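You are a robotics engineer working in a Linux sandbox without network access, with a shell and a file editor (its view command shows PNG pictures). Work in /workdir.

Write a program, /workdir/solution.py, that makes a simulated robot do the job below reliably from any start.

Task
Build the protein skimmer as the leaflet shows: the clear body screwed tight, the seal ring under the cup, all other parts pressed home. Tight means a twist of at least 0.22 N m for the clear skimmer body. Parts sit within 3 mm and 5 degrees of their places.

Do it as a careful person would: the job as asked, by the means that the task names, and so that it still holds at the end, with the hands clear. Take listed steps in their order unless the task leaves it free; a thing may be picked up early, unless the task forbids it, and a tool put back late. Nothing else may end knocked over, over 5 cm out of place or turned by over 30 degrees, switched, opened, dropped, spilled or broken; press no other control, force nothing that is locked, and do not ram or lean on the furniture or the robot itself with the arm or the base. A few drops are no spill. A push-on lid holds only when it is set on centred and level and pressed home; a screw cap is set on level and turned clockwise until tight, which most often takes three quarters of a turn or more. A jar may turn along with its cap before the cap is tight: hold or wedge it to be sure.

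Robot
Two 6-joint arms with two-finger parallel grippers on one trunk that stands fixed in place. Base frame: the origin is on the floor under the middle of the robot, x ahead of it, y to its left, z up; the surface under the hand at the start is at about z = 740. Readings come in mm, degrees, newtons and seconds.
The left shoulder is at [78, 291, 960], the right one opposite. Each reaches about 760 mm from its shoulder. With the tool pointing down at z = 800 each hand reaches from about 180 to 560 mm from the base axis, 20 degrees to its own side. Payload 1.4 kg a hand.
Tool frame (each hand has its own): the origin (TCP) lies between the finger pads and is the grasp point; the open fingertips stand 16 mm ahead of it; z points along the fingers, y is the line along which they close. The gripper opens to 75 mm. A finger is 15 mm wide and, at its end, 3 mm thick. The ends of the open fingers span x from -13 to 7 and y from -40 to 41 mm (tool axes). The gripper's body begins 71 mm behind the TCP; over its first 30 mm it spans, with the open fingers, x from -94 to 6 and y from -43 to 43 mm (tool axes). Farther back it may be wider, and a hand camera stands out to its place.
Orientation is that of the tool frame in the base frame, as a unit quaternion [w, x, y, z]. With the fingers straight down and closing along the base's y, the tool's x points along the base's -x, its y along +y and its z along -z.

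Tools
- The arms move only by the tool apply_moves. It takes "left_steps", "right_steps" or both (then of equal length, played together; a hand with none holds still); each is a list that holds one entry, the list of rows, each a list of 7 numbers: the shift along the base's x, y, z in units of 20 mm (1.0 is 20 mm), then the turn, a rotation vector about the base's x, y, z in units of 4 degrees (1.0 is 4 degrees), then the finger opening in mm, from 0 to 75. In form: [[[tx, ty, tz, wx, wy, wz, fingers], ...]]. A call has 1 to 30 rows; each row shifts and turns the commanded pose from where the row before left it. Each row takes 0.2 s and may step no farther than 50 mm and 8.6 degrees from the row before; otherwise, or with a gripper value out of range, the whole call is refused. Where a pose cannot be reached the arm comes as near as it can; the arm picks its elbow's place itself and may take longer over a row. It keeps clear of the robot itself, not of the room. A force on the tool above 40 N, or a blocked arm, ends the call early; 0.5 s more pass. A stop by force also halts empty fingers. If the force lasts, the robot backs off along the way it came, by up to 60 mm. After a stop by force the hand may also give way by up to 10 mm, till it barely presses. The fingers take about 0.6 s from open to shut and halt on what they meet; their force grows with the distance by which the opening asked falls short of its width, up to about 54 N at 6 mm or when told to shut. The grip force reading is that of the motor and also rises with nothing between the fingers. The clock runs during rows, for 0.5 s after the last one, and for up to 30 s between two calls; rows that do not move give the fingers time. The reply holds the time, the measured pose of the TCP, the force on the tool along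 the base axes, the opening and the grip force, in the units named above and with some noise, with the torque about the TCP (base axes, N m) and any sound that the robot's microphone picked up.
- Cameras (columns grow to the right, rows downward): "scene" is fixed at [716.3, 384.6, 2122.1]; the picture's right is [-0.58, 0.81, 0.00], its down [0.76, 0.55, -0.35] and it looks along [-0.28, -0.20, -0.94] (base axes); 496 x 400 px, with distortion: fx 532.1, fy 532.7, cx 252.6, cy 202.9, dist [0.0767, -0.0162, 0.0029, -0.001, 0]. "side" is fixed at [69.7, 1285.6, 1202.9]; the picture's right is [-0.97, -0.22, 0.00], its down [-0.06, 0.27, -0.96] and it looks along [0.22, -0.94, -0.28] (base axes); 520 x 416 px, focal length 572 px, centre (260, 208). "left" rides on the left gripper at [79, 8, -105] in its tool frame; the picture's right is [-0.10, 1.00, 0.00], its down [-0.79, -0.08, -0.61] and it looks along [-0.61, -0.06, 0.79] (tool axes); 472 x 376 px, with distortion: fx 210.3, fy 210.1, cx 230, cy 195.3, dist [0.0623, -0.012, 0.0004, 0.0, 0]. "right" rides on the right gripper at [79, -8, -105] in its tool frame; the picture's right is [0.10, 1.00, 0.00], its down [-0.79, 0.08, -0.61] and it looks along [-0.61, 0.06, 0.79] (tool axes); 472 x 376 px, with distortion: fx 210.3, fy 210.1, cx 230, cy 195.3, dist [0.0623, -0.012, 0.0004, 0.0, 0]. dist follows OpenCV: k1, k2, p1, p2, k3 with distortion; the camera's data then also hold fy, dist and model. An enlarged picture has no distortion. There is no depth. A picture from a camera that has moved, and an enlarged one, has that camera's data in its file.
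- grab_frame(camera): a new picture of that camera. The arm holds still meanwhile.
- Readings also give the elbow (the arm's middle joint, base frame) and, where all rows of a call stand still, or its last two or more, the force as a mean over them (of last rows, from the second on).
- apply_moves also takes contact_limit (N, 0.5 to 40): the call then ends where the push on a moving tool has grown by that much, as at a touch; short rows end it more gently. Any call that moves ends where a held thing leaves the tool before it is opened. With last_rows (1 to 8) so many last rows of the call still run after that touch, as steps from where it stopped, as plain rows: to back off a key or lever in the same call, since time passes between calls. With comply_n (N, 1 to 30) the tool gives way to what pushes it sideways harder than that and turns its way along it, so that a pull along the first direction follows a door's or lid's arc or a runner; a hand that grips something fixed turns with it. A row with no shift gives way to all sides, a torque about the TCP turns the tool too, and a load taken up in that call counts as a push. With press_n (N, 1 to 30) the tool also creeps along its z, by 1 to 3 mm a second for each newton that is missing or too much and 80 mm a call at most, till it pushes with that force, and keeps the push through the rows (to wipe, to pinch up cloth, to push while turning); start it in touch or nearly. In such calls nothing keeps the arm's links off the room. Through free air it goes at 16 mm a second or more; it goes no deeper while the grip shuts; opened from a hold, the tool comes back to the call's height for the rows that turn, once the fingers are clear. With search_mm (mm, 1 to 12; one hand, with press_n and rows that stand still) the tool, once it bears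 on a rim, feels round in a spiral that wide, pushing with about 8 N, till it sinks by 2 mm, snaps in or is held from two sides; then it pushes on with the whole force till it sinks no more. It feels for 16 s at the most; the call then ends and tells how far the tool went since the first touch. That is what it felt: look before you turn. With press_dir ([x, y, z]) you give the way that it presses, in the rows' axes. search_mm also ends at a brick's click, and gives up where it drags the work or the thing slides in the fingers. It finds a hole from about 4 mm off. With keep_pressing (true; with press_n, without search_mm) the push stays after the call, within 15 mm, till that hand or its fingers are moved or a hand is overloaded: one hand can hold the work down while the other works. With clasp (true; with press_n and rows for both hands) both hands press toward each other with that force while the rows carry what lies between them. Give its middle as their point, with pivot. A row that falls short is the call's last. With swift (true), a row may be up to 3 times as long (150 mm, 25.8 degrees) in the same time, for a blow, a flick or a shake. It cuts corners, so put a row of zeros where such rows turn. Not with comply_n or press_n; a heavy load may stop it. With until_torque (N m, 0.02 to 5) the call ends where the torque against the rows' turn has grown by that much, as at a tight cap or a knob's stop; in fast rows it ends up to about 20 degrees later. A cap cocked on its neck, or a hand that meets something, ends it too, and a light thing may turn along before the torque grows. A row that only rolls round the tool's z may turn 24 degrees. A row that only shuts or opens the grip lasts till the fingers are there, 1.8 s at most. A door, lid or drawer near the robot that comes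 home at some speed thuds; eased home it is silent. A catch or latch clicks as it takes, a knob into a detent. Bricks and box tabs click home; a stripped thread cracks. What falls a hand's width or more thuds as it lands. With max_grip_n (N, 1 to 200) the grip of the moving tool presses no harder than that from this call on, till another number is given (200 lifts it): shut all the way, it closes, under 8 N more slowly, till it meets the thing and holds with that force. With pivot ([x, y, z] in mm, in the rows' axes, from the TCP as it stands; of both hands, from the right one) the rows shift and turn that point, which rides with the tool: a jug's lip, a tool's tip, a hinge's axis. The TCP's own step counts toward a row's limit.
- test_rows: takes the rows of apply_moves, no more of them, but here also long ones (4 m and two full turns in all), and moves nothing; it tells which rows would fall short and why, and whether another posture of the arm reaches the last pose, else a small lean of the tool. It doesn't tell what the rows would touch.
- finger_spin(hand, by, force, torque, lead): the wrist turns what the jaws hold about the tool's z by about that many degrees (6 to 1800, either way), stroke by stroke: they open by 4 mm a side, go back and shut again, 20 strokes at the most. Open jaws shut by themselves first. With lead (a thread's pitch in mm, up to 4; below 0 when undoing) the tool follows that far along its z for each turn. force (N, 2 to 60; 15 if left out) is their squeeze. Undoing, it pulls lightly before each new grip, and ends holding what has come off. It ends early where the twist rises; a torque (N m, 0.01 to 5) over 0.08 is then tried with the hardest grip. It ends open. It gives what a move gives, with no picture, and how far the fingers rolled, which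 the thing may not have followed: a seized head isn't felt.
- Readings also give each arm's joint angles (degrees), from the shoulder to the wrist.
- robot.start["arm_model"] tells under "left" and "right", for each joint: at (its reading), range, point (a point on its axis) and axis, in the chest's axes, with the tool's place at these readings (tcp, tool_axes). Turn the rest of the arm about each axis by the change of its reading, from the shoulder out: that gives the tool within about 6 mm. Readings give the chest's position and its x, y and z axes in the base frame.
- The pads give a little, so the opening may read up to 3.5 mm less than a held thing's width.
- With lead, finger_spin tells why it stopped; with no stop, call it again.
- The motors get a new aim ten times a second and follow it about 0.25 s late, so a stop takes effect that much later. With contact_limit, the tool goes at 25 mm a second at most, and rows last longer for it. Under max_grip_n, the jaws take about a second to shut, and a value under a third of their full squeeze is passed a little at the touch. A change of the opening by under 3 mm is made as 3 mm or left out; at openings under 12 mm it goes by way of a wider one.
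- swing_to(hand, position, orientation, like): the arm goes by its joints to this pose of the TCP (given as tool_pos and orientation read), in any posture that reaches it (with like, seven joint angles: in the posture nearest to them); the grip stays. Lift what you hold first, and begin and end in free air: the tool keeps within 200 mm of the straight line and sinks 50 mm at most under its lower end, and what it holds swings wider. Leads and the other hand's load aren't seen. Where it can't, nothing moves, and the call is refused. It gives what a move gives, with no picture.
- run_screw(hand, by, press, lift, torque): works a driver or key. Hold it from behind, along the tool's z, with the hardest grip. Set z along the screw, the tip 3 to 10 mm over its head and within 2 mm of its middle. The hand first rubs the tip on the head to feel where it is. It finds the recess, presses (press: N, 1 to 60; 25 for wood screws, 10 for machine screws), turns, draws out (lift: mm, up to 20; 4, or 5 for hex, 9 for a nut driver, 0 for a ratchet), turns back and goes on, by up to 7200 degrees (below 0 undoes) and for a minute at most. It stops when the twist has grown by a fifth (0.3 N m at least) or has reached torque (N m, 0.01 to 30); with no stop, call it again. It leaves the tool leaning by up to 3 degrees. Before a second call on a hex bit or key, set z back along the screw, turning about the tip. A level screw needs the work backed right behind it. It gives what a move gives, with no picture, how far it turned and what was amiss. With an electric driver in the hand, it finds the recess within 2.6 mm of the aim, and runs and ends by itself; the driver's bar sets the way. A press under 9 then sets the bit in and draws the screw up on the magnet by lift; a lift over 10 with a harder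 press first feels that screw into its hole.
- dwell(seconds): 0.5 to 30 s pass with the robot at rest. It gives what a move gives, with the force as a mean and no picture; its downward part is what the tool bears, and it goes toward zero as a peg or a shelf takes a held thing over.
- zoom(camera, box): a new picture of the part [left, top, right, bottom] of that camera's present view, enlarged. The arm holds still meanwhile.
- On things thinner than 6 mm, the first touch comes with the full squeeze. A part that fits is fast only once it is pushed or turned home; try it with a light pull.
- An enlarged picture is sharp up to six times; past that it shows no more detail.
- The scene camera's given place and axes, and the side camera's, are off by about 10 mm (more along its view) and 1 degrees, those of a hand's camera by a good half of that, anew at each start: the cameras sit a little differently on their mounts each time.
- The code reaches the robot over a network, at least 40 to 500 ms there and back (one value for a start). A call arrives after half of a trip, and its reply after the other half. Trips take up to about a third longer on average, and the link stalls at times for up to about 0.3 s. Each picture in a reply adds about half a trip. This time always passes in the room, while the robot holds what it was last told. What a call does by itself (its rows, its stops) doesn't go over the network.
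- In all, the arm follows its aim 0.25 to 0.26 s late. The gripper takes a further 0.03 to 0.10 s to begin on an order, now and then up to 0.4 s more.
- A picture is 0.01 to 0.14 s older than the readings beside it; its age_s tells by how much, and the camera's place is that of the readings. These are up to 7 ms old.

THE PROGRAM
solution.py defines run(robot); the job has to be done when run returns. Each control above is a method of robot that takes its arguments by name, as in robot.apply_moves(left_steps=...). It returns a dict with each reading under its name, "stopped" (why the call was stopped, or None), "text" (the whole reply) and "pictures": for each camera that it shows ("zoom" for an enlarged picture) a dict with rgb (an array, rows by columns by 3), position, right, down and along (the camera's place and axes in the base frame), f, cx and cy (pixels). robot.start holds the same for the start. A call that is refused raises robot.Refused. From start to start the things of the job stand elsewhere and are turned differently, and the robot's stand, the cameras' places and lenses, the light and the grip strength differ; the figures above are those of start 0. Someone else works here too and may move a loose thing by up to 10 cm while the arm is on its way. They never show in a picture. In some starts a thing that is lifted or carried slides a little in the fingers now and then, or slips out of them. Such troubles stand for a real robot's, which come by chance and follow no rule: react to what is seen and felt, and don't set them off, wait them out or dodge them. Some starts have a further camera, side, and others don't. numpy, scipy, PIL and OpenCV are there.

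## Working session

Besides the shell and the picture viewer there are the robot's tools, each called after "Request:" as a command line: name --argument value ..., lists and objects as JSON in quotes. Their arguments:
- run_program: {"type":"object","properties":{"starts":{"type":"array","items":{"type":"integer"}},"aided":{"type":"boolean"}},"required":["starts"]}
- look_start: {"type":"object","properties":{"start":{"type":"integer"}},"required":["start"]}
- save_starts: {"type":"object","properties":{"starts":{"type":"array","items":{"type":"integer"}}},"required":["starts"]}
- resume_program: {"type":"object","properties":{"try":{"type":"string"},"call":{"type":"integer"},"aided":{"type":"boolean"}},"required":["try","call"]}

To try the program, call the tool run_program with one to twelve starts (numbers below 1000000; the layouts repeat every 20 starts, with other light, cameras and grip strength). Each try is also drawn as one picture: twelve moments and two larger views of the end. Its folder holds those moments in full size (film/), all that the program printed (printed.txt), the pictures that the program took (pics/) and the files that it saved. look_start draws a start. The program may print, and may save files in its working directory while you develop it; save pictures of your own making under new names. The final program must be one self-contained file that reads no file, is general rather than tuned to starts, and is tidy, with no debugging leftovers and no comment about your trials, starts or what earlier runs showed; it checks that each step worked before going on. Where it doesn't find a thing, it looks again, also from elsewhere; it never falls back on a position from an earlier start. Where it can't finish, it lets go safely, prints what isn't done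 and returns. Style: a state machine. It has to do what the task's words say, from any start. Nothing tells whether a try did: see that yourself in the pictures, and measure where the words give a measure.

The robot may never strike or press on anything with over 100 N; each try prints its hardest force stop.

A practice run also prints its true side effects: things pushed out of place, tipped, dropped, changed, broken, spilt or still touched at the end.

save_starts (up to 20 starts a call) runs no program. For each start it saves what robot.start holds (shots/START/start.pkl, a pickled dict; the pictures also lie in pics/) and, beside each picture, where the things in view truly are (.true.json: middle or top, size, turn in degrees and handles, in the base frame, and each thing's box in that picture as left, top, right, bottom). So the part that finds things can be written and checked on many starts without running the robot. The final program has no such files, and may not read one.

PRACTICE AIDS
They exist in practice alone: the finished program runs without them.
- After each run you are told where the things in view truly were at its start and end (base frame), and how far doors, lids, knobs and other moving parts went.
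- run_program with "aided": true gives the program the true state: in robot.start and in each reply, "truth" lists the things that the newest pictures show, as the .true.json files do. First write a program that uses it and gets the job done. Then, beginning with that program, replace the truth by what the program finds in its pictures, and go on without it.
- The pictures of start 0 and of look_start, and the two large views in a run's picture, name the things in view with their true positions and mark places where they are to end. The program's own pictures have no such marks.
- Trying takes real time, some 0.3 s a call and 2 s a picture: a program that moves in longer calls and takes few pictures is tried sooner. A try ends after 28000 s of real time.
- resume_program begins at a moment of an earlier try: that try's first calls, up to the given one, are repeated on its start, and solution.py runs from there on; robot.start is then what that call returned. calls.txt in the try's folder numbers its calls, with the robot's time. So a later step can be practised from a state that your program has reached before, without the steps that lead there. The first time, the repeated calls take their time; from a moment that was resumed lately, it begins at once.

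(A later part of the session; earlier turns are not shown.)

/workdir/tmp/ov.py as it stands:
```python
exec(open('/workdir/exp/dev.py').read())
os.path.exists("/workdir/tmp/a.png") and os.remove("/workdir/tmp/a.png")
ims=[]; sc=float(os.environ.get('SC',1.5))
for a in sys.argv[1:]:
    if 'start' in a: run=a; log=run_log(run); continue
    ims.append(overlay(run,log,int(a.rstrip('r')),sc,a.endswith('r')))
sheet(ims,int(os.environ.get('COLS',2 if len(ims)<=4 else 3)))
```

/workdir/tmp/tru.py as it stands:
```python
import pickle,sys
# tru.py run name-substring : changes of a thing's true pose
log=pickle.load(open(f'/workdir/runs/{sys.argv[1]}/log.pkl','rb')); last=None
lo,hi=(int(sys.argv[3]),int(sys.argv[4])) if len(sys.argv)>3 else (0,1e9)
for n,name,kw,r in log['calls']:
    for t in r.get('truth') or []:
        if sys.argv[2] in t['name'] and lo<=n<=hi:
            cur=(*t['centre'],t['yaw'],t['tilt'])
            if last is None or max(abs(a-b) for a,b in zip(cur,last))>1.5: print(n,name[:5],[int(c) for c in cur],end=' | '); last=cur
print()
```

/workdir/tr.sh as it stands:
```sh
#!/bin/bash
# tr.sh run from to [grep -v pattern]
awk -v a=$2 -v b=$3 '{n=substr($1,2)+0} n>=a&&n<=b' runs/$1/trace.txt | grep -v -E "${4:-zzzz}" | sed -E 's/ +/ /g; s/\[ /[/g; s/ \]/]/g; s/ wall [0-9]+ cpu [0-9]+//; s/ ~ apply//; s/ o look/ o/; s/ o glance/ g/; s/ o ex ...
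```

```bash
cd /workdir && cat src/i_plan.py; cat tmp/synth.py
```

```text
# ------------------------------------------------------------------ planning

PINCH = vec(0, 0, 10.5)  # the middle of the finger pads


class Grasp(NamedTuple):
    """Where a part can be pinched."""
    height: float  # on its axis
    width: float  # of what lies between the pads
    shallow: float = 0.0  # how much nearer to the fingertips than the middle of the pads
    dip: float = 0.0  # how much deeper the fingertips then go, unless they meet what the part lies on
    out: float = 0.0  # how far off the axis, for a part that is taken by its wall
    x: float = 0.0  # where that axis is in the part
    makeshift: bool = False  # good only for moving the part about on the table

    @property
    def opening(self):
        return min(75.0, self.width + 17)

    def hold(self, turn, lean=0.0, sign=1):
        """The tool's pose in the part's frame."""
        pinch = pose(self.x * EX + self.height * EZ) @ spin(2, turn) @ pose(np.multiply.outer(sign * self.out, EY))
        return pinch @ spin(1, math.pi - lean) @ pose(-PINCH - EZ * self.shallow)


class Seat(NamedTuple):
    """Where a part goes. Heights are those of its origin in the frame of the part that takes it."""
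    onto: str
    x: float
    home: float
    mouth: float  # where the two first meet
    clear: float  # where it has passed all that it goes over
    radius: float  # of the joint
    drop: float = 0.0  # how far above home it is let go


GRASPS = {
    "base": [Grasp(44, 20), Grasp(37, 28, x=DRAIN_X, makeshift=True), Grasp(60, 18, x=PUMP_X, makeshift=True)],
    "plate": [Grasp(17, 18), Grasp(18.5, 18)],
    "body": [Grasp(130.5, 38), Grasp(132, 38), Grasp(102, 48, makeshift=True), Grasp(78, 55, makeshift=True),
             Grasp(4.5, 4.7, shallow=3, out=36.6, makeshift=True)],
    "ring": [Grasp(2, 4.6, shallow=7.5, dip=3, out=22)],
    "cup": [Grasp(46, 59)],
    "lid": [Grasp(22.5, 13), Grasp(24, 13)],
    "pipe": [Grasp(98, 20)],
    "knob": [Grasp(14, 28), Grasp(18, 28)],
    "tube": [Grasp(80, 7.8, shallow=5, dip=1.5)],
    "muffler": [Grasp(27, 26, shallow=3), Grasp(21, 26, shallow=3.5, makeshift=True)],
}
COLLAR = Grasp(116.5, 49)  # round the collar on the body's neck, which carries the ring
SEATS = {"plate": Seat("base", 0, 48, 62, 62, 5), "body": Seat("base", 0, 34, 45, 68, 34),
         "ring": Seat("body", 0, 117, 135, 135, 19, 24), "cup": Seat("body", 0, 121, 135, 135, 19),
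         "lid": Seat("cup", 0, 55, 61.6, 61.6, 26), "pipe": Seat("base", DRAIN_X, 28, 44, 44, 10),
         "knob": Seat("pipe", 0, 99, 114.4, 114.4, 10), "tube": Seat("base", PUMP_X, 50, 66, 66, 4),
         "muffler": Seat("tube", 0, 86, 100, 100, 4)}
BACK_OFF, LEAST_BACK_OFF, LIFT, HOVER = 45.0, 18.0, 40.0, 16.0
FIRM_PUSH = 27.0  # N


class Move(NamedTuple):
    """An arm takes a part with its tool at `hold` in the part's frame, and brings it to `goal`, or else home."""
    side: str
    grasp: Grasp
    hold: np.ndarray
    goal: Optional[np.ndarray]
    stopgap: bool = False  # the goal is only a place to be rid of the part


def backed(T, distance):
    return T @ pose((0, 0, -distance))


def upright(T):
    """The same pose of a round thing, with its y level."""
    return T if T[2, 2] > 0.99 else pose(T[:3, 3]) @ spin(2, azimuth(T[:3, 2])) @ spin(1, angle_between(T[:3, 2], EZ))


def home_pose(name, base):
    """Where a part belongs if the base stands at a pose."""
    if name == "base":
        return base
    return home_pose(SEATS[name].onto, base) @ pose((SEATS[name].x, 0, SEATS[name].home))


class Planner:
    """Chooses grasps, places and ways that the arms can manage without touching anything."""

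    def __init__(self, parts, arms):
        self.parts, self.arms = parts, arms
        self.near_edge = 300.0
        self.mishaps = []  # tool poses at which something has gone wrong

    def obstacles(self, *without):
        return [TRUNK] + [part for part in self.parts.values()
                          if part.known and part.name not in without and not isinstance(part.parent, Linkage)]

    def other(self, arm):
        return self.arms["right" if arm.side == "left" else "left"]

    @staticmethod
    def gaps(arm, q, things, opening=None, laden=True, most=60.0):
        """The room that an arm has at each of some joint readings, to the things and to the table."""
        centres, radii = arm.balls(q, opening, laden)
        radii = radii + 4 * (radii > 12.6)
        turret = (norm(centres - SHOULDER[arm.side]) - radii)[..., :-Arm.LINK_BALLS].min(-1) - 85
        return np.minimum(clearance(centres, radii, things, most), turret), (centres[..., 2] - radii).min(-1) - TABLE

    def effort(self, arm, tools, things, grasp, rise, fitting=False):
        """How awkward each tool pose is to come to, along the fingers and from above; infinite if it can't be."""
        costs = np.full(len(tools), np.inf)
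        q = arm.linkage.solve(np.stack([tools, backed(tools, BACK_OFF / 2), backed(tools, BACK_OFF),
                                        shifted(tools, EZ * rise)], 1))
        room = joint_room(q).min(1) / DEG
        fine = np.flatnonzero(room > 2.5)
        if len(fine):
            around, under = (g.min(1) for g in self.gaps(arm, q[fine], things, grasp.opening, False, 16))
            around = np.minimum(around, self.gaps(arm, q[fine, 0], things, grasp.width, False, 16)[0] + 1)
            cost = (np.maximum(10 - room[fine], 0) / 5) ** 2 + (np.maximum(16 - around, 0) / 7) ** 2 \
                + ((q[fine, 0, 4:] / (100 * DEG)) ** 2).sum(1) * 0.5 + 5 * np.maximum(0.3 - under, 0)
            if fitting:
                cost += self.press_cost(arm, tools[fine])
            costs[fine] = np.where((around > 2.5) & (under > -3), cost, np.inf)
        return costs

    def press_cost(self, arm, tools):
        """A firm push takes a command far beyond the tool, and that too has to keep clear of the trunk."""
        q = arm.linkage.solve(tools)
        room = self.gaps(arm, q + arm.yield_to(q, -FIRM_PUSH * EZ, tools[:, None, :3, 3]), [TRUNK], 30, False, 10)[0]
        return (np.maximum(10 - room, 0) / 8) ** 2

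    def misgivings(self, tools):
        """What speaks against tool poses besides the effort: jaws that are not level, and mishaps nearby."""
        return 20 * tools[:, 2, 1] ** 2 + sum(3.0 * (gap(tools, T)[0] < 50) * (gap(tools, T)[1] < 25 * DEG)
                                              for T in self.mishaps)

    def stances(self, name, T, things, fitting=False):
        """The ways to hold a part that is at T: for each arm and kind of hold, the cost and the best hold."""
        found, rise, leans, turns = {}, LIFT, range(-170, 181, 10), range(0, 360, 15)
        if name == "ring" and not fitting and T[2, 3] > TABLE + 10:  # the fingers close between the holder's rails
            turns, things = (90, 270), [thing for thing in things if thing is not self.parts["holder"]]
        if fitting:
            seat = SEATS[name]
            T, rise = shifted(T, seat.drop * EZ), seat.clear - seat.home + HOVER
            leans = [0] if name == "body" else range(-50, 51, 10)
        for rank, grasp in enumerate(GRASPS[name]):
            if fitting and grasp.makeshift:
                continue
            kinds = np.array(list(itertools.product(leans, (1, -1) if grasp.out else (1,), turns)))
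            tools = (upright(T) if name in ROUND else T) @ grasp.hold(kinds[:, 2] * DEG, kinds[:, 0] * DEG, kinds[:, 1])
            sound = (tools[:, 2, 2] < (0.2 if name == "body" else -0.4)) & (np.abs(tools[:, 2, 1]) < 0.72)
            hand = hand_balls(round(grasp.width + 5))
            sound[sound] = clearance(at(tools[sound], hand[:, :3]), hand[:, 3], [Thing(SHAPES[name], T)], 2) > 1.2
            kinds, tools = kinds[sound], tools[sound]
            steep = np.arccos(-tools[:, 2, 2].clip(-1, 1)) / ((22 if fitting else 45) * DEG)
            extra = steep ** 2 + self.misgivings(tools) + 0.2 * rank + 1.5 * grasp.makeshift
            for arm in self.arms.values():
                costs = self.effort(arm, tools, things, grasp, rise, fitting) + extra
                for k in np.argsort(costs)[:np.isfinite(costs).sum()]:
                    kind = (arm.side, grasp, *kinds[k, :2 if name in ROUND else 3])
                    found.setdefault(kind, (costs[k], inv(T) @ tools[k]))
        return found

    def stages(self, name, things):
        """Poses in which a part can rest at roomy spots: some in easy reach of each arm, some in reach of both."""
        grid = np.stack(np.meshgrid(np.arange(max(self.near_edge + 55, 260), 560, 25), np.arange(-475.0, 480, 25)), -1)
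        grid = grid.reshape(-1, 2)
        column = np.stack([np.c_[grid, np.full(len(grid), TABLE + z)] for z in (8, 50, 100)], 1)
        room = np.minimum(clearance(column, 0.0, things, 120), grid[:, 0] - self.near_edge + 30)
        left, right = (norm(grid - shoulder[:2]) for shoulder in SHOULDER.values())
        spots = []
        for far in (np.abs(left - 320), np.abs(right - 320), np.maximum(left, right) - 380) * 2:
            merit = room - 0.35 * far - sum(200 * (norm(grid - spot) < 70) for spot in spots)
            spots.append(grid[np.where(room > 45, merit, merit - 500).argmax()])
        poses = [resting(name, slant, yaw * DEG, spot) for spot in spots
                 for slant in RESTS[name] if slant < 120
                 for yaw in (range(0, 360, 30) if slant or name not in ROUND else (0,))]
        return [T for T in poses if clearance(at(T, skin(name)[:, :3]), 2.0, things) > 18]

    def next_move(self, name):
        """The first move of the cheapest series of moves that brings a part home."""
        part, things = self.parts[name], self.obstacles(name)
        home = self.stances(name, home_pose(name, self.parts["base"].T), things, fitting=True)
        starts = self.stances(name, part.T, things)

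        def link(here, there):
            shared = [key for key in here if key in there]
            return min(((3 + here[key][0] + there[key][0], key) for key in shared), default=(np.inf, None))

        best, key = link(starts, home)
        goal = None
        if best > 7:
            stages = self.stages(name, self.obstacles(name))
            ways = [self.stances(name, T, things) for T in stages]
            rolls = [3.0 * (T[2, 2] < 0.9) for T in stages]
            remaining = [roll + link(way, home)[0] for way, roll in zip(ways, rolls)]
            for _ in range(2):
                onward = sorted(range(len(ways)), key=remaining.__getitem__)[:30]
                remaining = [min([remaining[i]] + [rolls[i] + link(way, ways[k])[0] + remaining[k] for k in onward])
                             for i, way in enumerate(ways)]
            for T, way, rest in zip(stages, ways, remaining):
                cost, first = link(starts, way)
                if cost + rest < best:
                    best, key, goal = cost + rest, first, T
        if key is None:
            raise Trouble(f"there is no way to bring the {name} home")
        self.cost = best
        return Move(*key[:2], starts[key][1], goal)

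    def lay_by(self, arm, move):
        """A move that sets the held part down as it is held; best where it was meant to go, if that is still free."""
        name, things = arm.held.name, self.obstacles()
        stages = self.stages(name, things)
        if move.goal is not None and clearance(at(move.goal, skin(name)[:, :3]), 2.0, things) > 10:
            stages.append(move.goal)
        costs = [self.placing(arm, move.grasp, T)[0] + 3.0 * (T[2, 2] < 0.9) - 5.0 * (T is move.goal) for T in stages]
        if min(costs, default=np.inf) == np.inf:
            raise Trouble(f"there is no place to set the {name} down")
        goal = stages[np.argmin(costs)]
        return move if goal is move.goal else move._replace(goal=goal, stopgap=True)

    def site_cost(self, site, names):
        """How awkward it is to take these parts, and to fit them, with the base at a site."""
        cost = 0.0
        built = [Thing(SHAPES[name], home_pose(name, site)) for name in ["base", *SEATS] if name not in names]
        for k, name in enumerate(names):
            things = self.obstacles(*(n for n in ["base", *SEATS] if n not in names[k + 1:])) + built
            homes = self.stances(name, home_pose(name, site), things, fitting=True)
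            starts = self.stances(name, self.parts[name].T, things)
            direct = min((starts[key][0] + homes[key][0] for key in starts if key in homes), default=np.inf)
            staged = 5 + sum(min((c for c, _ in ways.values()), default=50) for ways in (starts, homes))
            cost += min(direct, staged)
            built.append(Thing(SHAPES[name], home_pose(name, site)))
        return cost

    def base_move(self, names):
        """A move that brings the base to where these parts can be fitted more easily, if that is worth it."""
        base, things = self.parts["base"], self.obstacles("base")
        sites = np.array([standing(x, y, yaw=yaw * DEG) for x in range(270, 480, 15) for y in range(-200, 201, 20)
                          for yaw in range(0, 360, 15)])
        shell = at(sites, skin("base")[::2, :3])
        inside = shell[..., 0].min(1) > self.near_edge + 15
        sites, shell = sites[inside], shell[inside]
        room = clearance(shell, 0.0, things)
        reach = np.array([norm(sites[:, :2, 3] - shoulder[:2]) for shoulder in SHOULDER.values()])
        rough = (np.maximum(reach - 390, 0) ** 2).sum(0) / 2500 + (np.maximum(reach.min(0) - 390, 0) / 20) ** 2 \
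            + ((60 - room) / 25) ** 2 + 1.5 * (1 - sites[:, 1, 0])
        starts = self.stances("base", base.T, things)
        best, move, tried = self.site_cost(base.T, names) - 3, None, []
        for site in sites[np.argsort(np.where(room > 14, rough, np.inf))[:min(300, (room > 14).sum())]]:
            if any(gap(site, other)[0] < 45 and gap(site, other)[1] < 40 * DEG for other in tried):
                continue
            tried.append(site)
            ends = self.stances("base", site, things)
            cost, key = min(((starts[key][0] + ends[key][0], key) for key in starts if key in ends), default=(99, None))
            cost += self.site_cost(site, names) if key else np.inf
            if cost < best:
                best, move = cost, Move(*key[:2], starts[key][1], site)
            if len(tried) >= (6 if best < 60 else 20):
                break
        self.cost = best
        return move

    def placing(self, arm, grasp, goal, rise=LIFT, fitting=False):
        """The cost and the best tool pose to bring the held part to a goal; a round part may be spun for it."""
        part = arm.held
        turns = np.arange(0, 360, 5) * DEG if part.name in ROUND else np.zeros(1)
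        tools = shifted(goal, arm.overhang * EZ) @ spin(2, turns) @ inv(part.local)
        costs = self.effort(arm, tools, self.obstacles(), grasp, rise, fitting) + self.misgivings(tools)
        return costs.min(), tools[costs.argmin()]

    def sweep(self, arm, tool, seat, step):
        """Tool poses, a step apart, as far as the arm can turn about a seat's axis; half a turn at most."""
        tools = seat @ spin(2, np.arange(0, math.pi / abs(step)) * step) @ inv(seat) @ tool
        q, lifted = arm.linkage.solve(np.array([tools, backed(tools, LEAST_BACK_OFF)]))
        around = self.gaps(arm, q, self.obstacles("body", "plate"), GRASPS["body"][0].opening, False)[0]
        room = np.min([joint_room(q) / DEG - 5, joint_room(lifted) / DEG - 2, around - 10], 0)
        jumps = np.abs(np.diff(q, axis=0)).max(1) > 4 * abs(step)
        return tools[:1 + np.r_[jumps | (room[1:] < 0) & (room[1:] <= room[:-1]), True].argmax()]

    def astride(self, jaws):
        """A move that brings the fingers round the body's collar, closing as nearly along a direction as may be."""
        turns, leans = np.array(list(itertools.product(range(0, 360, 15), range(-20, 21, 10)))).T * DEG
        holds = COLLAR.hold(turns, leans)
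        tools = self.parts["body"].T @ holds
        extra = (leans / (15 * DEG)) ** 2 - 8 * (tools[:, :3, 1] @ jaws) ** 2
        costs = np.array([self.effort(arm, tools, self.obstacles("body", "ring"), COLLAR, LIFT) + extra
                          for arm in self.arms.values()])
        if costs.min() == np.inf:
            raise Trouble("no hand can reach the body's neck")
        side, k = np.unravel_index(costs.argmin(), costs.shape)
        return Move(list(self.arms)[side], COLLAR, holds[k], None)

    def way_out(self, arm):
        """A tool pose close by that gets an arm clear, if there is one: back along the fingers, or up with a load."""
        tools = [shifted(arm.T, LIFT * EZ), backed(arm.T, BACK_OFF)][::1 if arm.held else -1]
        tools = np.array(tools + [blend(arm.T, T, 0.5) for T in tools])
        q = arm.linkage.solve(tools)
        things = self.obstacles() + [self.other(arm).bulk()]
        least = min(20, *self.gaps(arm, arm.q, things))
        fine = (joint_room(q) > DEG) & (np.minimum(*self.gaps(arm, q, things)) > least)
        return tools[fine.argmax()] if fine.any() else None

    def lookout(self, arm, point, marks, worker_q):
        """Joint readings from which an arm's camera sees marks around a point, across the working camera's view."""
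        worker = self.other(arm)
        busy = [worker.bulk(q) for q in worker_q]
        bearing, rise, distance, skew = np.array(list(itertools.product(
            np.arange(0, 360, 15) * DEG, vec(14, 26, 40) * DEG, (220, 290, 380), vec(-25, 0, 25) * DEG))).T
        eyes = point + distance[:, None] * (heading(bearing) * np.cos(rise)[:, None] + EZ * np.sin(rise)[:, None])
        mount = vec(79, 0, -105)
        q = arm.linkage.solve(tool_pose(eyes, bearing + math.pi + skew, 72 * DEG - rise) @ pose(-mount))
        fine = np.flatnonzero(joint_room(q) > 4 * DEG)
        around, under = self.gaps(arm, q[fine], self.obstacles() + busy, 75)
        fine = fine[np.minimum(around, under) > 35]
        own = at(worker.linkage.chain(worker_q[0])[0], mount) - point
        costs = 2 * np.cos(bearing - azimuth(own)) ** 2 + distance / 200 + rise + np.abs(skew)
        fingers = Thing(worker.fingers.shape, worker.linkage.chain(worker_q[0])[0])
        centres, radii = worker.balls(worker_q[0], laden=False)
        hiding = self.obstacles() + [fingers, Thing([Balls(centres[radii > 12.6], radii[radii > 12.6])], np.eye(4))]
        fine = fine[np.argsort(costs[fine])[:60]]
        for k in fine:
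            costs[k] += 8 * np.mean(cast(hiding, eyes[k], unit(marks - eyes[k]))[0] < norm(marks - eyes[k]) - 2)
        return q[fine[np.argsort(costs[fine])[:3]]]

    def route(self, arm, goal):
        """Joint readings by way of which an arm comes to a goal with room to spare."""
        things = self.obstacles() + [self.other(arm).bulk()]
        ends = np.array([arm.q, goal])
        nodes = list(ends)
        at_ends = np.minimum(*self.gaps(arm, ends, things))
        for q, room in zip(ends, at_ends):
            T = arm.linkage.chain(q)[0]
            inward = unit((SHOULDER[arm.side] - T[:3, 3]) * LEVEL)
            nodes += [arm.linkage.solve(shifted(T, EZ * up + inward * back))
                      for up, back in ((50, 0), (110, 0), (40, 90), (120, 80), (200, 50), (220, 150))]
            if room < 30:
                aside = shifted(T, 35 * heading(np.arange(0, 360, 45) * DEG) + 10 * EZ)
                postures = arm.linkage.solve(aside)
                k = np.argmax(self.gaps(arm, postures, things)[0] - 100 * (joint_room(postures) < 2 * DEG))
                nodes += [arm.linkage.solve(shifted(aside[k], EZ * up)) for up in (0, 60, 140)]
        for yaw in np.linspace(*ends[:, 0], 4):
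            nodes += [arm.linkage.solve(tool_pose(SHOULDER[arm.side] + heading(yaw) * out + EZ * up, yaw, lean * DEG))
                      for out, up, lean in ((200, 40, 0), (260, 140, 25), (380, 190, 55))]
        nodes = np.array(nodes)
        nodes[2:] = nodes[2:].clip(JOINT_LOW + 5 * DEG, JOINT_HIGH - 5 * DEG)
        apart = norm((nodes[:, None] - nodes) * vec(420, 420, 360, 240, 190, 90))

        def price(a, b):
            q = np.linspace(nodes[a], nodes[b], 2 + int(apart[a, b] / 18))
            room = np.minimum(*self.gaps(arm, q, things))
            from_ends = norm((q[:, None] - ends) * vec(420, 420, 360, 240, 190, 90))
            wanted = np.minimum((at_ends - 3 + 0.1 * from_ends).min(1), 24)
            if (room < np.minimum(wanted, 10)).any():
                return np.inf
            toll = 1 + (np.maximum(45 - room, 0) / 15) ** 2
            if arm.held:  # a load is best kept low and over the table
                x, _, z = at(arm.linkage.chain(q)[0], arm.held.local[:3, 3]).T
                toll += (np.maximum(self.near_edge + 60 - x, 0) / 30) ** 2 + ((z - TABLE) / 150) ** 2
            return 40 + 80 * np.maximum(wanted - room, 0).max() + apart[a, b] * toll.mean()

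        queue, done = [(0.0, 0.0, [0], True)], set()
        while queue:
            _, spent, path, priced = heapq.heappop(queue)
            node = path[-1]
            if node in done:
                continue
            if not priced:
                spent += price(path[-2], node)
                if np.isfinite(spent):
                    heapq.heappush(queue, (spent + apart[node, 1], spent, path, True))
            elif node == 1:
                return nodes[path[1:]]
            else:
                done.add(node)
                for onward in set(range(len(nodes))) - done:
                    guess = spent + 40 + apart[node, onward] + apart[onward, 1]
                    heapq.heappush(queue, (guess, spent, path + [onward], False))
        raise Trouble(f"there is no free way for the {arm.side} arm")
src=open('/workdir/tmp/plan.py').read(); exec(src[:src.index("if __name__")])
L=[pickle.load(open(f'tmp/lay{s}.pkl','rb')) for s in range(20)]; ERR=pickle.load(open('tmp/errs.pkl','rb'))
def synth(seed):
    rng=np.random.default_rng(seed); parts,arms,P=setup(seed%20); edge=P.near_edge
    for k,a in arms.items():
        a.linkage.errors[:16]=ERR[rng.integers(len(ERR))][k][:16]; a.linkage.advance(a.q)
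    if seed>=1000: return parts,arms,P,rng
    placed=[parts['leaflet']]
    for n in ('base','holder','body','cup','lid','plate','pipe','knob','muffler'):
        while True:
            f,e=L[rng.integers(20)]; spot=at(f[n],middle(n))[:2]+(edge-e,0)+rng.uniform(-25,25,2)
            T=resting(n,RESTS[n][0],(rng.uniform(-122,-55) if n=='holder' else rng.uniform(0,360))*DEG,spot); sk=at(T,skin(n)[:,:3])
            if sk[:,0].min()>edge+25 and clearance(sk,0.,placed)>28: break
        parts[n].stand(T,1,DEG); placed.append(parts[n])
    for n,p in IN_HOLDER.items(): parts[n].put(parts['holder'].T@pose(p))
    return parts,arms,P,rng
if __name__=='__main__':
  for s in map(int,sys.argv[1:]):
    parts,arms,P,rng=synth(s); names=list(SEATS)
    m=P.base_move(names); out=['edge %d cost %.0f'%(P.near_edge,P.cost)]
    if m:
        out.append(desc(m,parts['base'])+'->(%d,%d,%d)'%(*m.goal[:2,3],azimuth(m.goal[:3,0])/DEG))
        parts['base'].put(shifted(m.goal,rng.normal(0,2.5,3)*LEVEL)@spin(2,rng.normal(0,1.5)*DEG))
    for n in names:
        o=n+':'
        for k in range(6):
            try: m=P.next_move(n)
            except Trouble as e: o+='FAIL'; break
            o+=desc(m,parts[n])+('>' if m.goal is not None else '')
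            if m.goal is None: break
            parts[n].put(m.goal)
        else: o+='FAILloop'
        parts[n].put(home_pose(n,parts['base'].T)); out.append(o)
    print(s,*out,flush=True)
```

```bash
cd /workdir && ./tr.sh 039_start59 195 335 | cut -c1-190 | head -190
```

```text
[195] o left base 0.92/2/387/0.6; plate 0.93/0/294/0.2
[196] o right base 0.79/0/562/0.1; plate 0.91/1/303/0.4
[196] truth [377, -39, 818] 0 16 [808, 828] base [378, -38, 773] 91 0
[196] == press plate left [0.79 19.74 0.07]
[197] l 14 [370.5 -53.4 818.1] F [-0.3 0.5 1.2] M [0.01 -0.06 -0.02] w 16.80 58  m [0.61 4.85 0.14]
[198] l 2 [369.7 -53 813.7] F [-1.8 4.1 1.4] M [-0.04 -0.02 -0.03] w 16.80 57.60  m [1.38 0.6 0.47]
[199] l 3 [370.5 -52.7 812.1] F [2.4 -2.5 8.7] M [0.01 -0.03 0.02] w 16.50 57.90  m [0.69 -1.11 0.24]
[200] l 3 [369.7 -52.5 810.2] F [-0.4 0.9 13.4] M [0.07 0.03 0.02] w 16.50 58.30  m [1.46 -3.02 0.25]
[201] l 3 [369.3 -53.1 808.7] F [-2.3 3 19.2] M [0.16 0 0.03] w 16.80 58  m [1.84 -4.5 0.51]
[202] l 3 [368.1 -52.3 804.8] F [-0.4 0.3 25.7] M [0.24 0.07 0.06] w 16.50 57.50 {'heard': 'snap'}  m [3.2 -8.32 0.85]
[203] l 11 [371.1 -51.8 813.3] F [-0.4 -1 3.7] M [-0.02 0.04 0.01] w 16.50 57.90  m [1.25 -0.01 0.26]
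[203] truth [378, -38, 798] 0 14 [788, 808] base [378, -38, 773] 91 0
[203] == release plate left [1.25 -0.01 0.26]
[204] l 2 [372.8 -53.8 812] F [1.9 -2.5 0.8] M [-0.01 0.05 0.02] w 34.50 0  m [1.25 -0.01 0.26]
[205] l 8 [373.2 -52.1 856.1] F [-3.2 3.8 -1.2] M [-0.08 0.04 0] w 34.50 0.10  m [1.25 -0.01 0.26]
[206] o left base 0.91/0/465/0.9; plate 0.84/1/128/1.1
[207] o right base 0.66/0/506/0.4; plate 0.97/1/143/0.3
[208] o left base 0.88/1/626/0.6; plate 0.90/1/345/0.3
[209] o right base 0.84/1/527/0.3; plate 0.89/1/365/0.4
[209] truth [378, -38, 798] 0 15 [788, 808] base [378, -38, 773] 91 0
[209] == choose plate left [0.12 -0.04 0.04]
[209] == reach body left [584.32 8.72 99.78]
[210] r 20 [148.7 -519.8 1016.6] F [0.8 2.6 -3.5] M [-0.04 0.02 -0.01] w 75 0 
[211] l 22 [638.2 551.3 873.4] F [-3.5 -1.7 1] M [0 0.06 -0.03] w 71.50 0 
[212] g left body 0.76/1/210/3.9; 
[213] o left body 0.71/2/434/0.7
[214] l 1 [642 552.3 835.9] F [-0.5 -0.5 1.2] M [0.02 0.07 0] w 71.50 0.10 
[215] o left body 0.77/1/498/0.9
[216] l 8 [652.4 555.7 819.3] F [-4.4 -1.6 0.7] M [0.02 0.01 -0.04] w 71.50 0.10 
[217] l 8 [651.8 554.3 812.1] F [-6.4 -2.2 0.8] M [0.02 -0.02 -0.07] w 71.50 0 
[218] o left body 0.81/0/496/0.3
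[219] l 8 [665.3 558.4 795.2] F [-8.3 -3.8 1.3] M [0.01 -0.06 -0.03] w 71.50 0.10 
[219] == close_in body left [584.49 8.81 99.86]
[220] l 8 [666.9 559.1 793] F [-4.2 -2.1 1.5] M [-0.03 0 0] w 71.50 0.10 
[221] o left body 0.61/7/441/3.6
[222] l 8 [668.6 560.6 793.5] F [-6.5 -3.6 1.2] M [-0.01 -0.04 -0.05] w 71.50 0.20 
[223] o left body 0.59/3/414/1.7
[223] truth [669, 542, 773] 100 58 [723, 823] base [378, -38, 773] 91 0
[223] == grasp body left [584.51 8.86 99.89]
[224] l 2 [676.7 566.8 804.7] F [0.8 1.2 1.7] M [-0.04 0.03 0.01] w 32.20 58.10 
[224] grasp: the fingers have missed the body
[224] truth [671, 525, 773] 100 73 [721, 824] base [378, -38, 773] 91 0
[224] == recover body left [584.51 8.86 99.89]
[224] truth [671, 525, 773] 100 73 [721, 824] base [378, -38, 773] 91 0
[224] == get_clear body left [584.51 8.86 99.89]
[225] l 2 [670.8 563.9 796.8] F [-1.7 -0.6 1.3] M [0.01 -0.07 0.01] w 72.20 0.10 
[226] l 8 [641 552.6 820.1] F [5.7 3.1 -1.1] M [0 0.04 0] w 72.20 0.10 
[226] truth [664, 529, 773] 100 115 [713, 832] base [378, -38, 773] 91 0
[226] == survey body left [584.51 8.86 99.89]
[227] l 17 [150.6 522.3 1018.9] F [0.2 1.1 2] M [0 0.02 0.03] w 72.20 0 
[228] x scene leaflet 0.95/1/265/3.5
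[229] x scene base 0.61/0/663/1.3
[230] x scene holder 0.89/0/272/2.5
[231] x scene ring 0.77/0/233/1.6
[232] x scene tube 0.97/0/82/0.5
[233] x scene body 0.83/19/341/13.4
[234] x scene muffler 0.90/0/101/1.0
[235] x scene lid 1/0/114/2.5
[236] x scene knob 0.79/0/76/0.8
[237] x scene cup 0.96/0/183/0.5
[238] x scene pipe 0.71/0/51/0.2
[238] truth [664, 529, 773] 100 115 [713, 832] base [378, -38, 773] 91 0
[238] == explore body left [571.02 9.1 99.78]
[238] truth [664, 529, 773] 100 115 [713, 832] base [378, -38, 773] 91 0
[238] == choose body left [571.02 9.1 99.78]
[238] == reach body left [571.02 9.1 99.78]
[239] l 15 [632.1 536.5 867.7] F [-4.2 -1 0.7] M [-0.04 0.03 -0.05] w 72.20 0 
[240] g left body 0.74/0/237/1.5; 
[241] o left body 0.68/3/508/0.9
[242] l 1 [635.2 538.6 832.4] F [-5.5 -3.6 1.1] M [-0.02 -0.01 0.05] w 72.20 0.10 
[243] o left body 0.75/1/544/1.4
[244] l 8 [646.2 542.3 811.3] F [-8.7 -4.1 1.5] M [0.03 -0.03 -0.06] w 72.20 0 
[245] o left body 0.81/3/499/1.9
[246] l 8 [659.9 548.9 796.7] F [-3.6 -1.6 1.4] M [0 0.02 -0.01] w 72.20 0.10 
[246] == close_in body left [570.4 9.16 99.86]
[247] l 8 [662.2 548.9 793.4] F [-5.5 -2.5 1.1] M [0.02 -0.03 -0.02] w 72.20 0 
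[248] l 8 [662 548.9 793.4] F [-6.2 -2.4 0.4] M [-0.03 0.02 0.01] w 72.20 0.10 
[249] l 8 [663.1 546.9 792.1] F [-6.2 -2.6 1.4] M [0.01 -0.01 -0.04] w 72.20 0.10 
[250] o left body 0.74/1/434/1.2
[250] truth [664, 529, 773] 100 115 [713, 832] base [378, -38, 773] 91 0
[250] == grasp body left [570.54 9.16 99.86]
[251] l 2 [668.7 552.3 801.1] F [-1.5 0.2 1.6] M [0.01 -0.03 0.04] w 34.50 56.90 
[251] grasp: the fingers have missed the body
[251] truth [662, 512, 773] 100 129 [709, 837] base [378, -38, 773] 91 0
[251] == recover body left [570.54 9.16 99.86]
[251] truth [662, 512, 773] 100 129 [709, 837] base [378, -38, 773] 91 0
[251] == get_clear body left [570.54 9.16 99.86]
[252] l 2 [665.9 550.8 797.3] F [-1.9 0 1.4] M [0.01 -0.03 0.03] w 71.50 0 
[253] l 8 [636.1 539.3 821.7] F [6.7 3.1 -0.9] M [0.01 0.07 0.02] w 71.50 0 
[253] truth [660, 514, 773] 100 130 [707, 838] base [378, -38, 773] 91 0
[253] == survey body left [570.54 9.16 99.86]
[254] l 17 [150.4 523.1 1019.6] F [0.7 2.6 2.4] M [0.01 0.04 0.01] w 71.50 0 
[255] x scene leaflet 0.95/1/265/3.6
[256] x scene base 0.62/0/648/0.9
[257] x scene holder 0.90/0/272/2.4
[258] x scene ring 0.77/0/233/1.5
[259] x scene tube 0.97/0/82/0.5
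[260] x scene body 0.83/24/343/15.1
[261] x scene muffler 0.88/0/101/0.9
[262] x scene lid 1/0/114/2.6
[263] x scene knob 0.79/0/76/0.8
[264] x scene cup 0.97/0/183/0.5
[265] x scene pipe 0.71/0/51/0.2
[265] truth [660, 514, 773] 100 130 [707, 838] base [378, -38, 773] 91 0
[265] == explore body left [555.68 9.38 99.74]
[265] truth [660, 514, 773] 100 130 [707, 838] base [378, -38, 773] 91 0
[265] == choose body left [555.68 9.38 99.74]
[265] == reach body left [555.68 9.38 99.74]
[266] l 16 [654.6 528.6 864.6] F [3.9 2.7 0.8] M [-0.07 0.02 -0.01] w 64.50 0 
[267] g left body 0.65/1/198/1.7; 
[268] o left body 0.68/1/289/0.9
[269] l 1 [653.3 528.7 826.3] F [0.5 1.1 1.1] M [-0.01 0.08 -0.01] w 64.50 0 
[270] o left body 0.56/3/337/1.8
[271] l 8 [663.8 537.5 807.3] F [-4.9 -2.3 -0.2] M [0 0.02 0.09] w 64.50 0.10 
[272] l 8 [661.6 538.7 804.5] F [-11.2 -4.9 1.5] M [0.03 -0.01 0] w 64.50 0.10 
[273] o left body 0.46/13/378/3.6
[274] l 8 [670 552.1 791.1] F [-6.5 -3.7 0.1] M [0.02 -0.02 0.02] w 64.50 0.10 
[274] == close_in body left [556.63 9.5 99.86]
[275] l 8 [671.6 553.2 788.1] F [-4.6 -2.2 1.7] M [-0.01 0.01 0.04] w 64.50 0.10 
[276] l 8 [673.1 553.8 788.2] F [-0.3 -0.8 1.2] M [-0.01 0.04 0] w 64.50 0 
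[277] o left body 0.47/13/392/5.1
[278] l 8 [675.6 553.8 788.1] F [-3 -2 0.4] M [-0.01 -0.02 0.01] w 64.50 0 
[279] o left body 0.49/5/406/2.5
[279] truth [657, 516, 773] 100 132 [707, 838] base [378, -38, 773] 91 0
[279] == grasp body left [556.73 9.61 99.93]
[280] l 2 [677.1 554 788.9] F [-3.9 -2.3 0.3] M [-0.03 0 0.01] w 42.20 57.40 
[281] l 8 [677.6 553.2 823.7] F [-0.6 -0.9 -2.8] M [0.08 -0.07 0.03] w 42.20 57.80 
[282] o left body 0.51/11/432/3.7
[282] truth [656, 519, 805] 100 138 [739, 870] base [378, -38, 773] 91 0
[282] == set_down body left [559.25 44.37 101.04]
[283] l 27 [538.3 102.5 832.6] F [0.4 0.4 1] M [0 0.03 0] w 41 50.60 
[284] o left body 0.69/9/392/4.7
[285] g left body 0.63/3/402/0.4; 
[286] l 8 [532.9 97.9 796.7] F [-0.3 -0.3 0.4] M [-0.09 0.01 -0.04] w 41 50.80 
[287] l 8 [531.3 99 794.7] F [-3.3 0.7 -1] M [-0.1 -0.01 -0.01] w 41 51.20 
[288] l 6 [531.9 98.8 785.3] F [0.6 -0.2 1.5] M [-0.09 0.02 -0.01] w 41 50.80 
[289] l 2 [531.7 99 784.8] F [-0.8 0.7 2.8] M [-0.04 0.05 0.01] w 41 50.50 
[290] l 2 [531 99.2 783.1] F [-1.7 0.8 1.4] M [-0.04 -0.01 0] w 65 0 
[291] l 8 [528.5 127.7 809.2] F [1.4 -1 -2.4] M [0.02 -0.01 0.04] w 65 0.30 
[292] o scene body 0.88/1/111/11.5
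[293] o left body 0.79/0/323/0.8
[293] truth [537, 137, 771] 100 -12 [706, 837] base [378, -38, 773] 91 0
[293] == choose body left [290.59 9.62 99.57]
[293] == reach body right [290.59 9.62 99.57]
[294] l 21 [151.7 521.6 1019.2] F [1.5 2.4 2.6] M [0.01 -0.03 0.02] w 65 0 
[295] r 28 [536 36.1 844.8] F [-0.4 0.4 1.1] M [-0.09 0.05 -0.01] w 55 0 
[296] g right base 0.50/0/56/2.7; body 0.69/0/59/1.2; pipe 0.98/0/22/1.0; lid 0.84/0/55/0.5; knob 0.85/0/27/0.2
[297] o right body 0.71/1/197/0.7
[298] r 1 [533.6 36.8 804.5] F [-4.8 -2.7 1] M [-0.06 0.06 -0.01] w 55 0 
[299] o right body 0.71/1/212/1.0
[300] r 8 [535.7 54.4 792] F [-3.7 -2.4 0.6] M [0 0 -0.01] w 55 0.10 
[301] r 8 [532.8 53.9 786.1] F [-4.1 -1.7 0.3] M [0.01 -0.03 0] w 55 0 
[302] o right body 0.72/1/202/1.0
[303] r 8 [533.7 70.3 772.7] F [-2 -0.8 0.7] M [-0.03 0.05 0.05] w 55 0.10 
[303] == close_in body right [290.38 9.32 99.36]
[304] r 8 [536.1 74 770.3] F [-5.5 -2.4 1.2] M [0.01 -0.02 0.02] w 55 0.10 
[305] r 8 [532.7 72.9 768.5] F [-5.3 -2.4 1.4] M [0.01 -0.05 -0.01] w 55 0 
[306] r 8 [533.8 74.2 771.3] F [-4.5 -2.4 0.7] M [0.02 -0.02 0.01] w 55 0 
[307] o right body 0.66/0/157/1.3
[307] truth [537, 137, 771] 100 -12 [706, 837] base [378, -38, 773] 91 0
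[307] == grasp body right [290.87 9.35 99.38]
[308] r 2 [534.6 74.4 771] F [-1.1 -0.8 0.4] M [0.04 0.04 0.05] w 36.20 57.60 
[309] r 8 [532.2 73.7 805.9] F [7.1 2 -3.6] M [-0.05 -0.01 0.04] w 36.20 58.30 
[310] o right fingers 0.95/0/93/0.2; body 0.88/0/27/0.3
[310] truth [534, 136, 804] 99 -11 [739, 870] base [378, -38, 773] 91 0
[310] == set_down body right [289.61 42.67 98.76]
[311] r 30 [330.2 -345.4 967.2] F [-2.9 2.9 -1.9] M [-0.11 -0.05 0.05] w 36.20 57.90 
[312] r 8 [353.3 -423.3 912.3] F [0.1 -0.7 0.4] M [0 0.1 0.01] w 36.20 57.90 
[313] o right fingers 0.90/0/94/0.5; body 0.84/0/32/0.4
[314] g right body 0.86/0/28/0.2; base 0.58/0/77/1.0; holder 0.86/0/53/0.5; cup 0.63/0/62/1.2; muffler 0.89/0/48/0.2; 
[315] r 8 [353.2 -422.6 884.7] F [0.7 0.6 0.2] M [0.06 0 -0.01] w 36.20 58.20 
[316] r 8 [354.5 -425.5 883.3] F [0.3 -0.1 -0.9] M [0.02 -0.04 -0.02] w 36.20 58 
[317] r 7 [353.7 -423.8 875.2] F [-0.2 -0.1 2.6] M [-0.02 0.01 0.04] w 36.20 57.80 
[318] r 2 [353.7 -423.6 875.1] F [-0.8 -0.2 2.8] M [-0.02 -0.01 0.01] w 36.20 57.80 
[319] r 2 [352.7 -423.6 874.3] F [-0.6 -0.2 0.9] M [0.02 -0.02 0.02] w 55.20 0 
[320] r 8 [336.5 -451.6 901.8] F [-0.5 3.6 0.2] M [0.01 -0.07 -0.03] w 55.20 0 
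[321] o right body 0.80/3/230/4.6
[321] truth [357, -421, 808] 0 -160 [740, 875] base [378, -38, 773] 91 0
[321] == choose body right [384.35 -33.43 0.13]
[321] == reach body right [384.35 -33.43 0.13]
[322] r 15 [352.7 -421.9 957.8] F [0.7 -0.4 -1.1] M [0.06 0 0] w 55.20 0 
[323] g right body 0.98/0/50/0.4; base!hidden 0.29/0/17/1.1; holder 0.74/0/58/1.3; tube 0.88/0/33/0.7; cup 0.85/0/59/0.3; muffler 0.83/0/43/0.2; ring 0.62/0/45/0.3; 
[324] o right body 0.79/0/239/0.8
[325] r 1 [356.9 -424.7 926.8] F [1 -0.6 1.9] M [0.04 0.02 -0.03] w 55.20 0 
[326] o right body!missing 0.04/0/229/0.7
[327] o right body!missing 0.22/8/227/14.4
[327] reach: the body is not where it was
[327] truth [418, -420, 808] 0 -163 [740, 875] base [378, -38, 773] 91 0
[327] == recover body right [384.47 -33.41 0.13]
[327] truth [418, -420, 808] 0 -163 [740, 875] base [378, -38, 773] 91 0
```

```bash
cd /workdir && export OMP_NUM_THREADS=1 && python3 tmp/tru.py 039_start59 body 0 330 | awk 'NR==1 || $0!=p {print} {p=$0}' | head -60; SC=1 COLS=3 python3 tmp/ov.py 039_start59 215 218 221 223 245 250 270 273 279
```

```text
1 apply [669, 542, 773, 58, 100] | 224 apply [671, 525, 773, 73, 100] | 225 apply [664, 529, 773, 115, 100] | 251 apply [662, 512, 773, 129, 100] | 252 apply [660, 514, 773, 130, 100] | 272 apply [657, 516, 773, 132, 100] | 280 apply [657, 519, 772, 139, 99] | 281 apply [656, 519, 805, 138, 100] | 283 apply [539, 135, 817, -11, 96] | 286 apply [533, 132, 784, -17, 100] | 287 apply [532, 133, 782, -18, 101] | 288 apply [532, 133, 773, -18, 100] | 290 apply [536, 132, 773, -14, 100] | 291 apply [537, 137, 771, -12, 100] | 309 apply [534, 136, 804, -11, 99] | 311 apply [346, -355, 902, -127, 19] | 312 apply [359, -418, 845, -160, 1] | 315 apply [359, -418, 818, -160, 0] | 316 apply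 [360, -421, 816, -160, 1] | 317 apply [358, -420, 808, -160, 1] | 325 apply [361, -421, 808, -160, 0] | 326 zoom [416, -420, 808, -163, 1] | 327 zoom [418, -420, 808, -163, 0] | 
```

View /workdir/tmp/a.png

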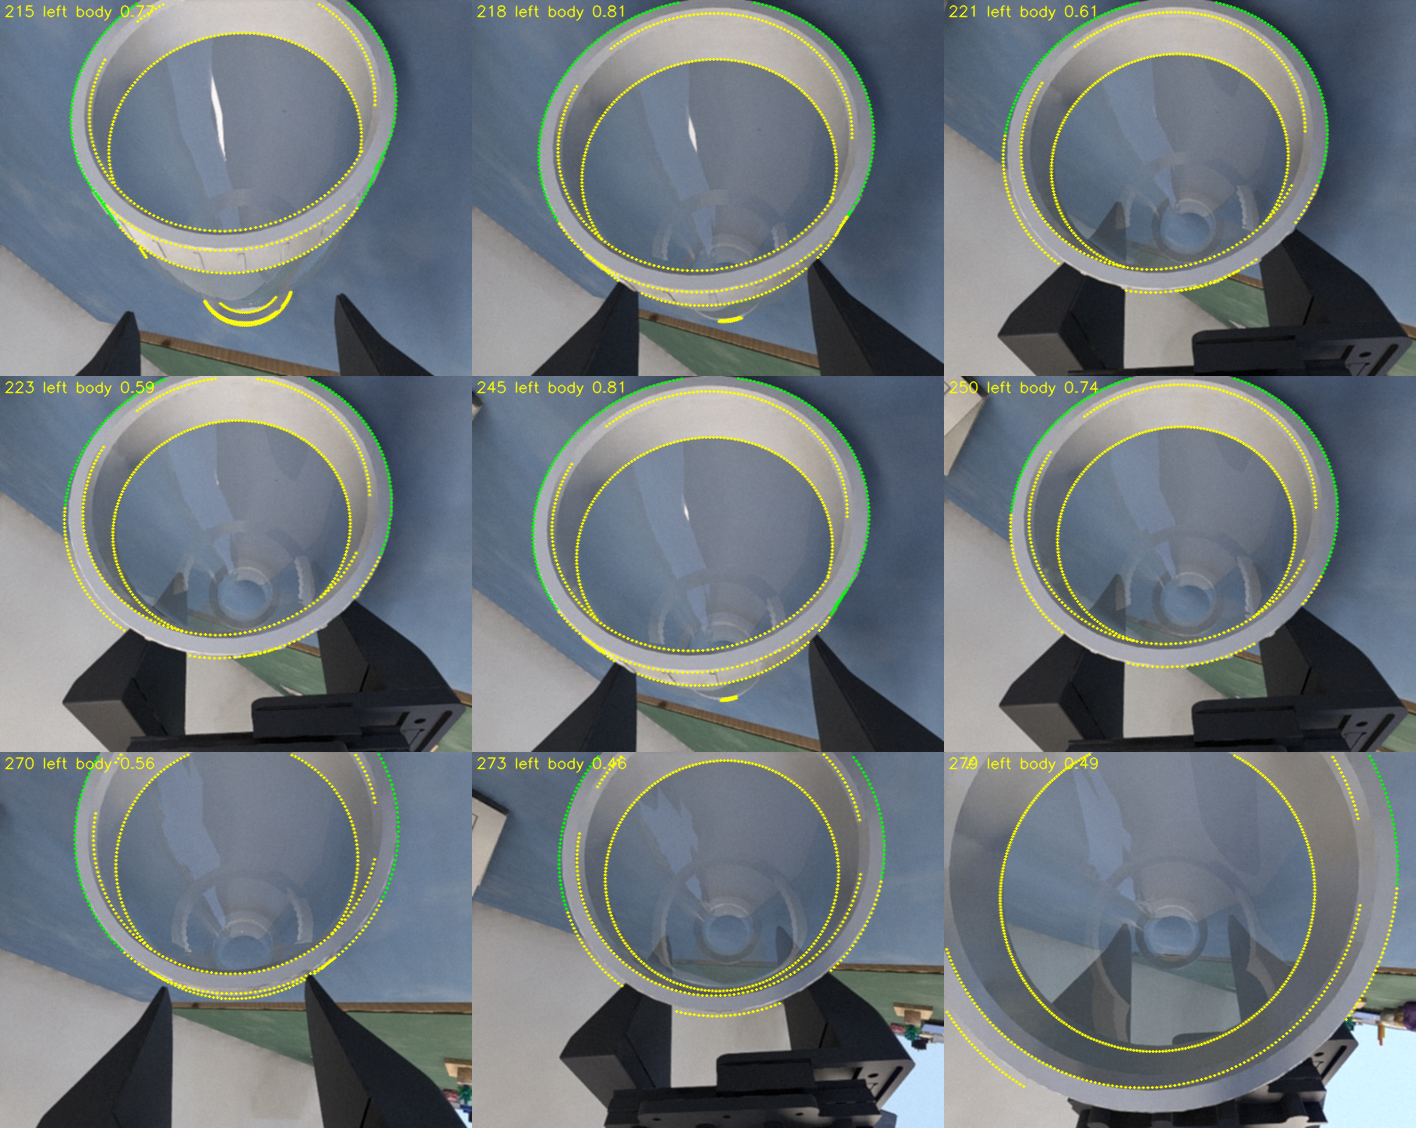

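```bash
cd /workdir && ls -d runs/03[3-9]* | wc -l; grep -c "missed" runs/03[3-9]*/trace.txt | grep -v ":0"; for r in runs/03[3-9]_start{19,39}; do [ -f $r/trace.txt ] && (echo $r; grep -A2 "== grasp body" $r/trace.txt | cut -c1-150 | head -8); done; grep -h -E "^\[[0-9]+\] [a-z_]+: " runs/03[7-9]*/trace.txt | sed 's/^\[[0-9]*\] //' | cut -c1-90 | sort | uniq -c | sort -rn
```

```text
62
runs/039_start59/trace.txt:2
runs/033_start19
[130] == grasp body left wall 294 cpu 40 [583.45  10.23  99.77]
[131]    ~ apply l 2 t205 [668.2 562.9 796.5] F [-5.5 -2.6  1.1] M [ 0.04 -0.01  0.04] w 51.80 57.80   
[132]    ~ apply l 8 t207 [669.3 562.  829.6] F [-0.5  0.7 -3.1] M [ 0.04 -0.04  0.01] w 51.80 57.60   
--
[170] == grasp body left wall 368 cpu 54 [144.85  10.03  99.72]
[171]    ~ apply l 2 t260 [552.3  14.  778.4] F [-5.7  2.7 -0.3] M [-0.07 -0.07  0.  ] w 36.70 57.50   
[172]    ~ apply l 8 t262 [549.1  15.7 812.5] F [-0.4  0.6 -3.1] M [-0.08 -0.09 -0.01] w 36.70 58.60   
--
runs/037_start39
[138] == grasp body left wall 347 cpu 51 [584.25  10.2   99.68]
[139]    ~ apply l 2 t219 [671.6 560.5 794.7] F [-3.6 -1.3  0.8] M [ 0.07 -0.03 -0.01] w 52.50 58.20   
[140]    ~ apply l 8 t222 [672.7 559.4 829.5] F [-0.8 -1.8 -2.6] M [ 0.   -0.1  -0.01] w 52.50 57.90   
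--
[170] == grasp body right wall 410 cpu 60 [193.38   9.88  99.75]
[171]    ~ apply r 2 t285 [520.6 -32.9 770.6] F [-3.6 -1.5  0.7] M [-0.02  0.    0.  ] w 36.20 58.20   
[172]    ~ apply r 8 t287 [518.3 -32.9 807.9] F [-0.2  0.  -2.9] M [-0.05 -0.05  0.01] w 36.20 57.80   
--
      8 recover: it found no way there; nothing moved
      8 choose: there is no way to bring the pipe home
      3 line_up: the body has slipped out of the fingers
      3 grasp: the body has slipped out of the fingers
      2 set_down: the base has slipped out of the fingers
      2 reach: the left arm was stopped: stopped in row 1 (left hand): the force on the tool passe
      2 reach: the body is not where it was
      2 reach: the base is not where it was
      2 grasp: the fingers have missed the body
      2 grasp: the base has slipped out of the fingers
      1 set_down: the pipe is not where it was
      1 set_down: the body has slipped out of the fingers
      1 reach: the right arm was stopped: out of reach
      1 reach: the muffler is not where it was
      1 reach: the knob is not where it was
      1 reach: the cup is not where it was
      1 press: the right arm was stopped: out of reach
      1 press: the left arm was stopped: out of reach
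      1 feel: it found no way there; nothing moved
```

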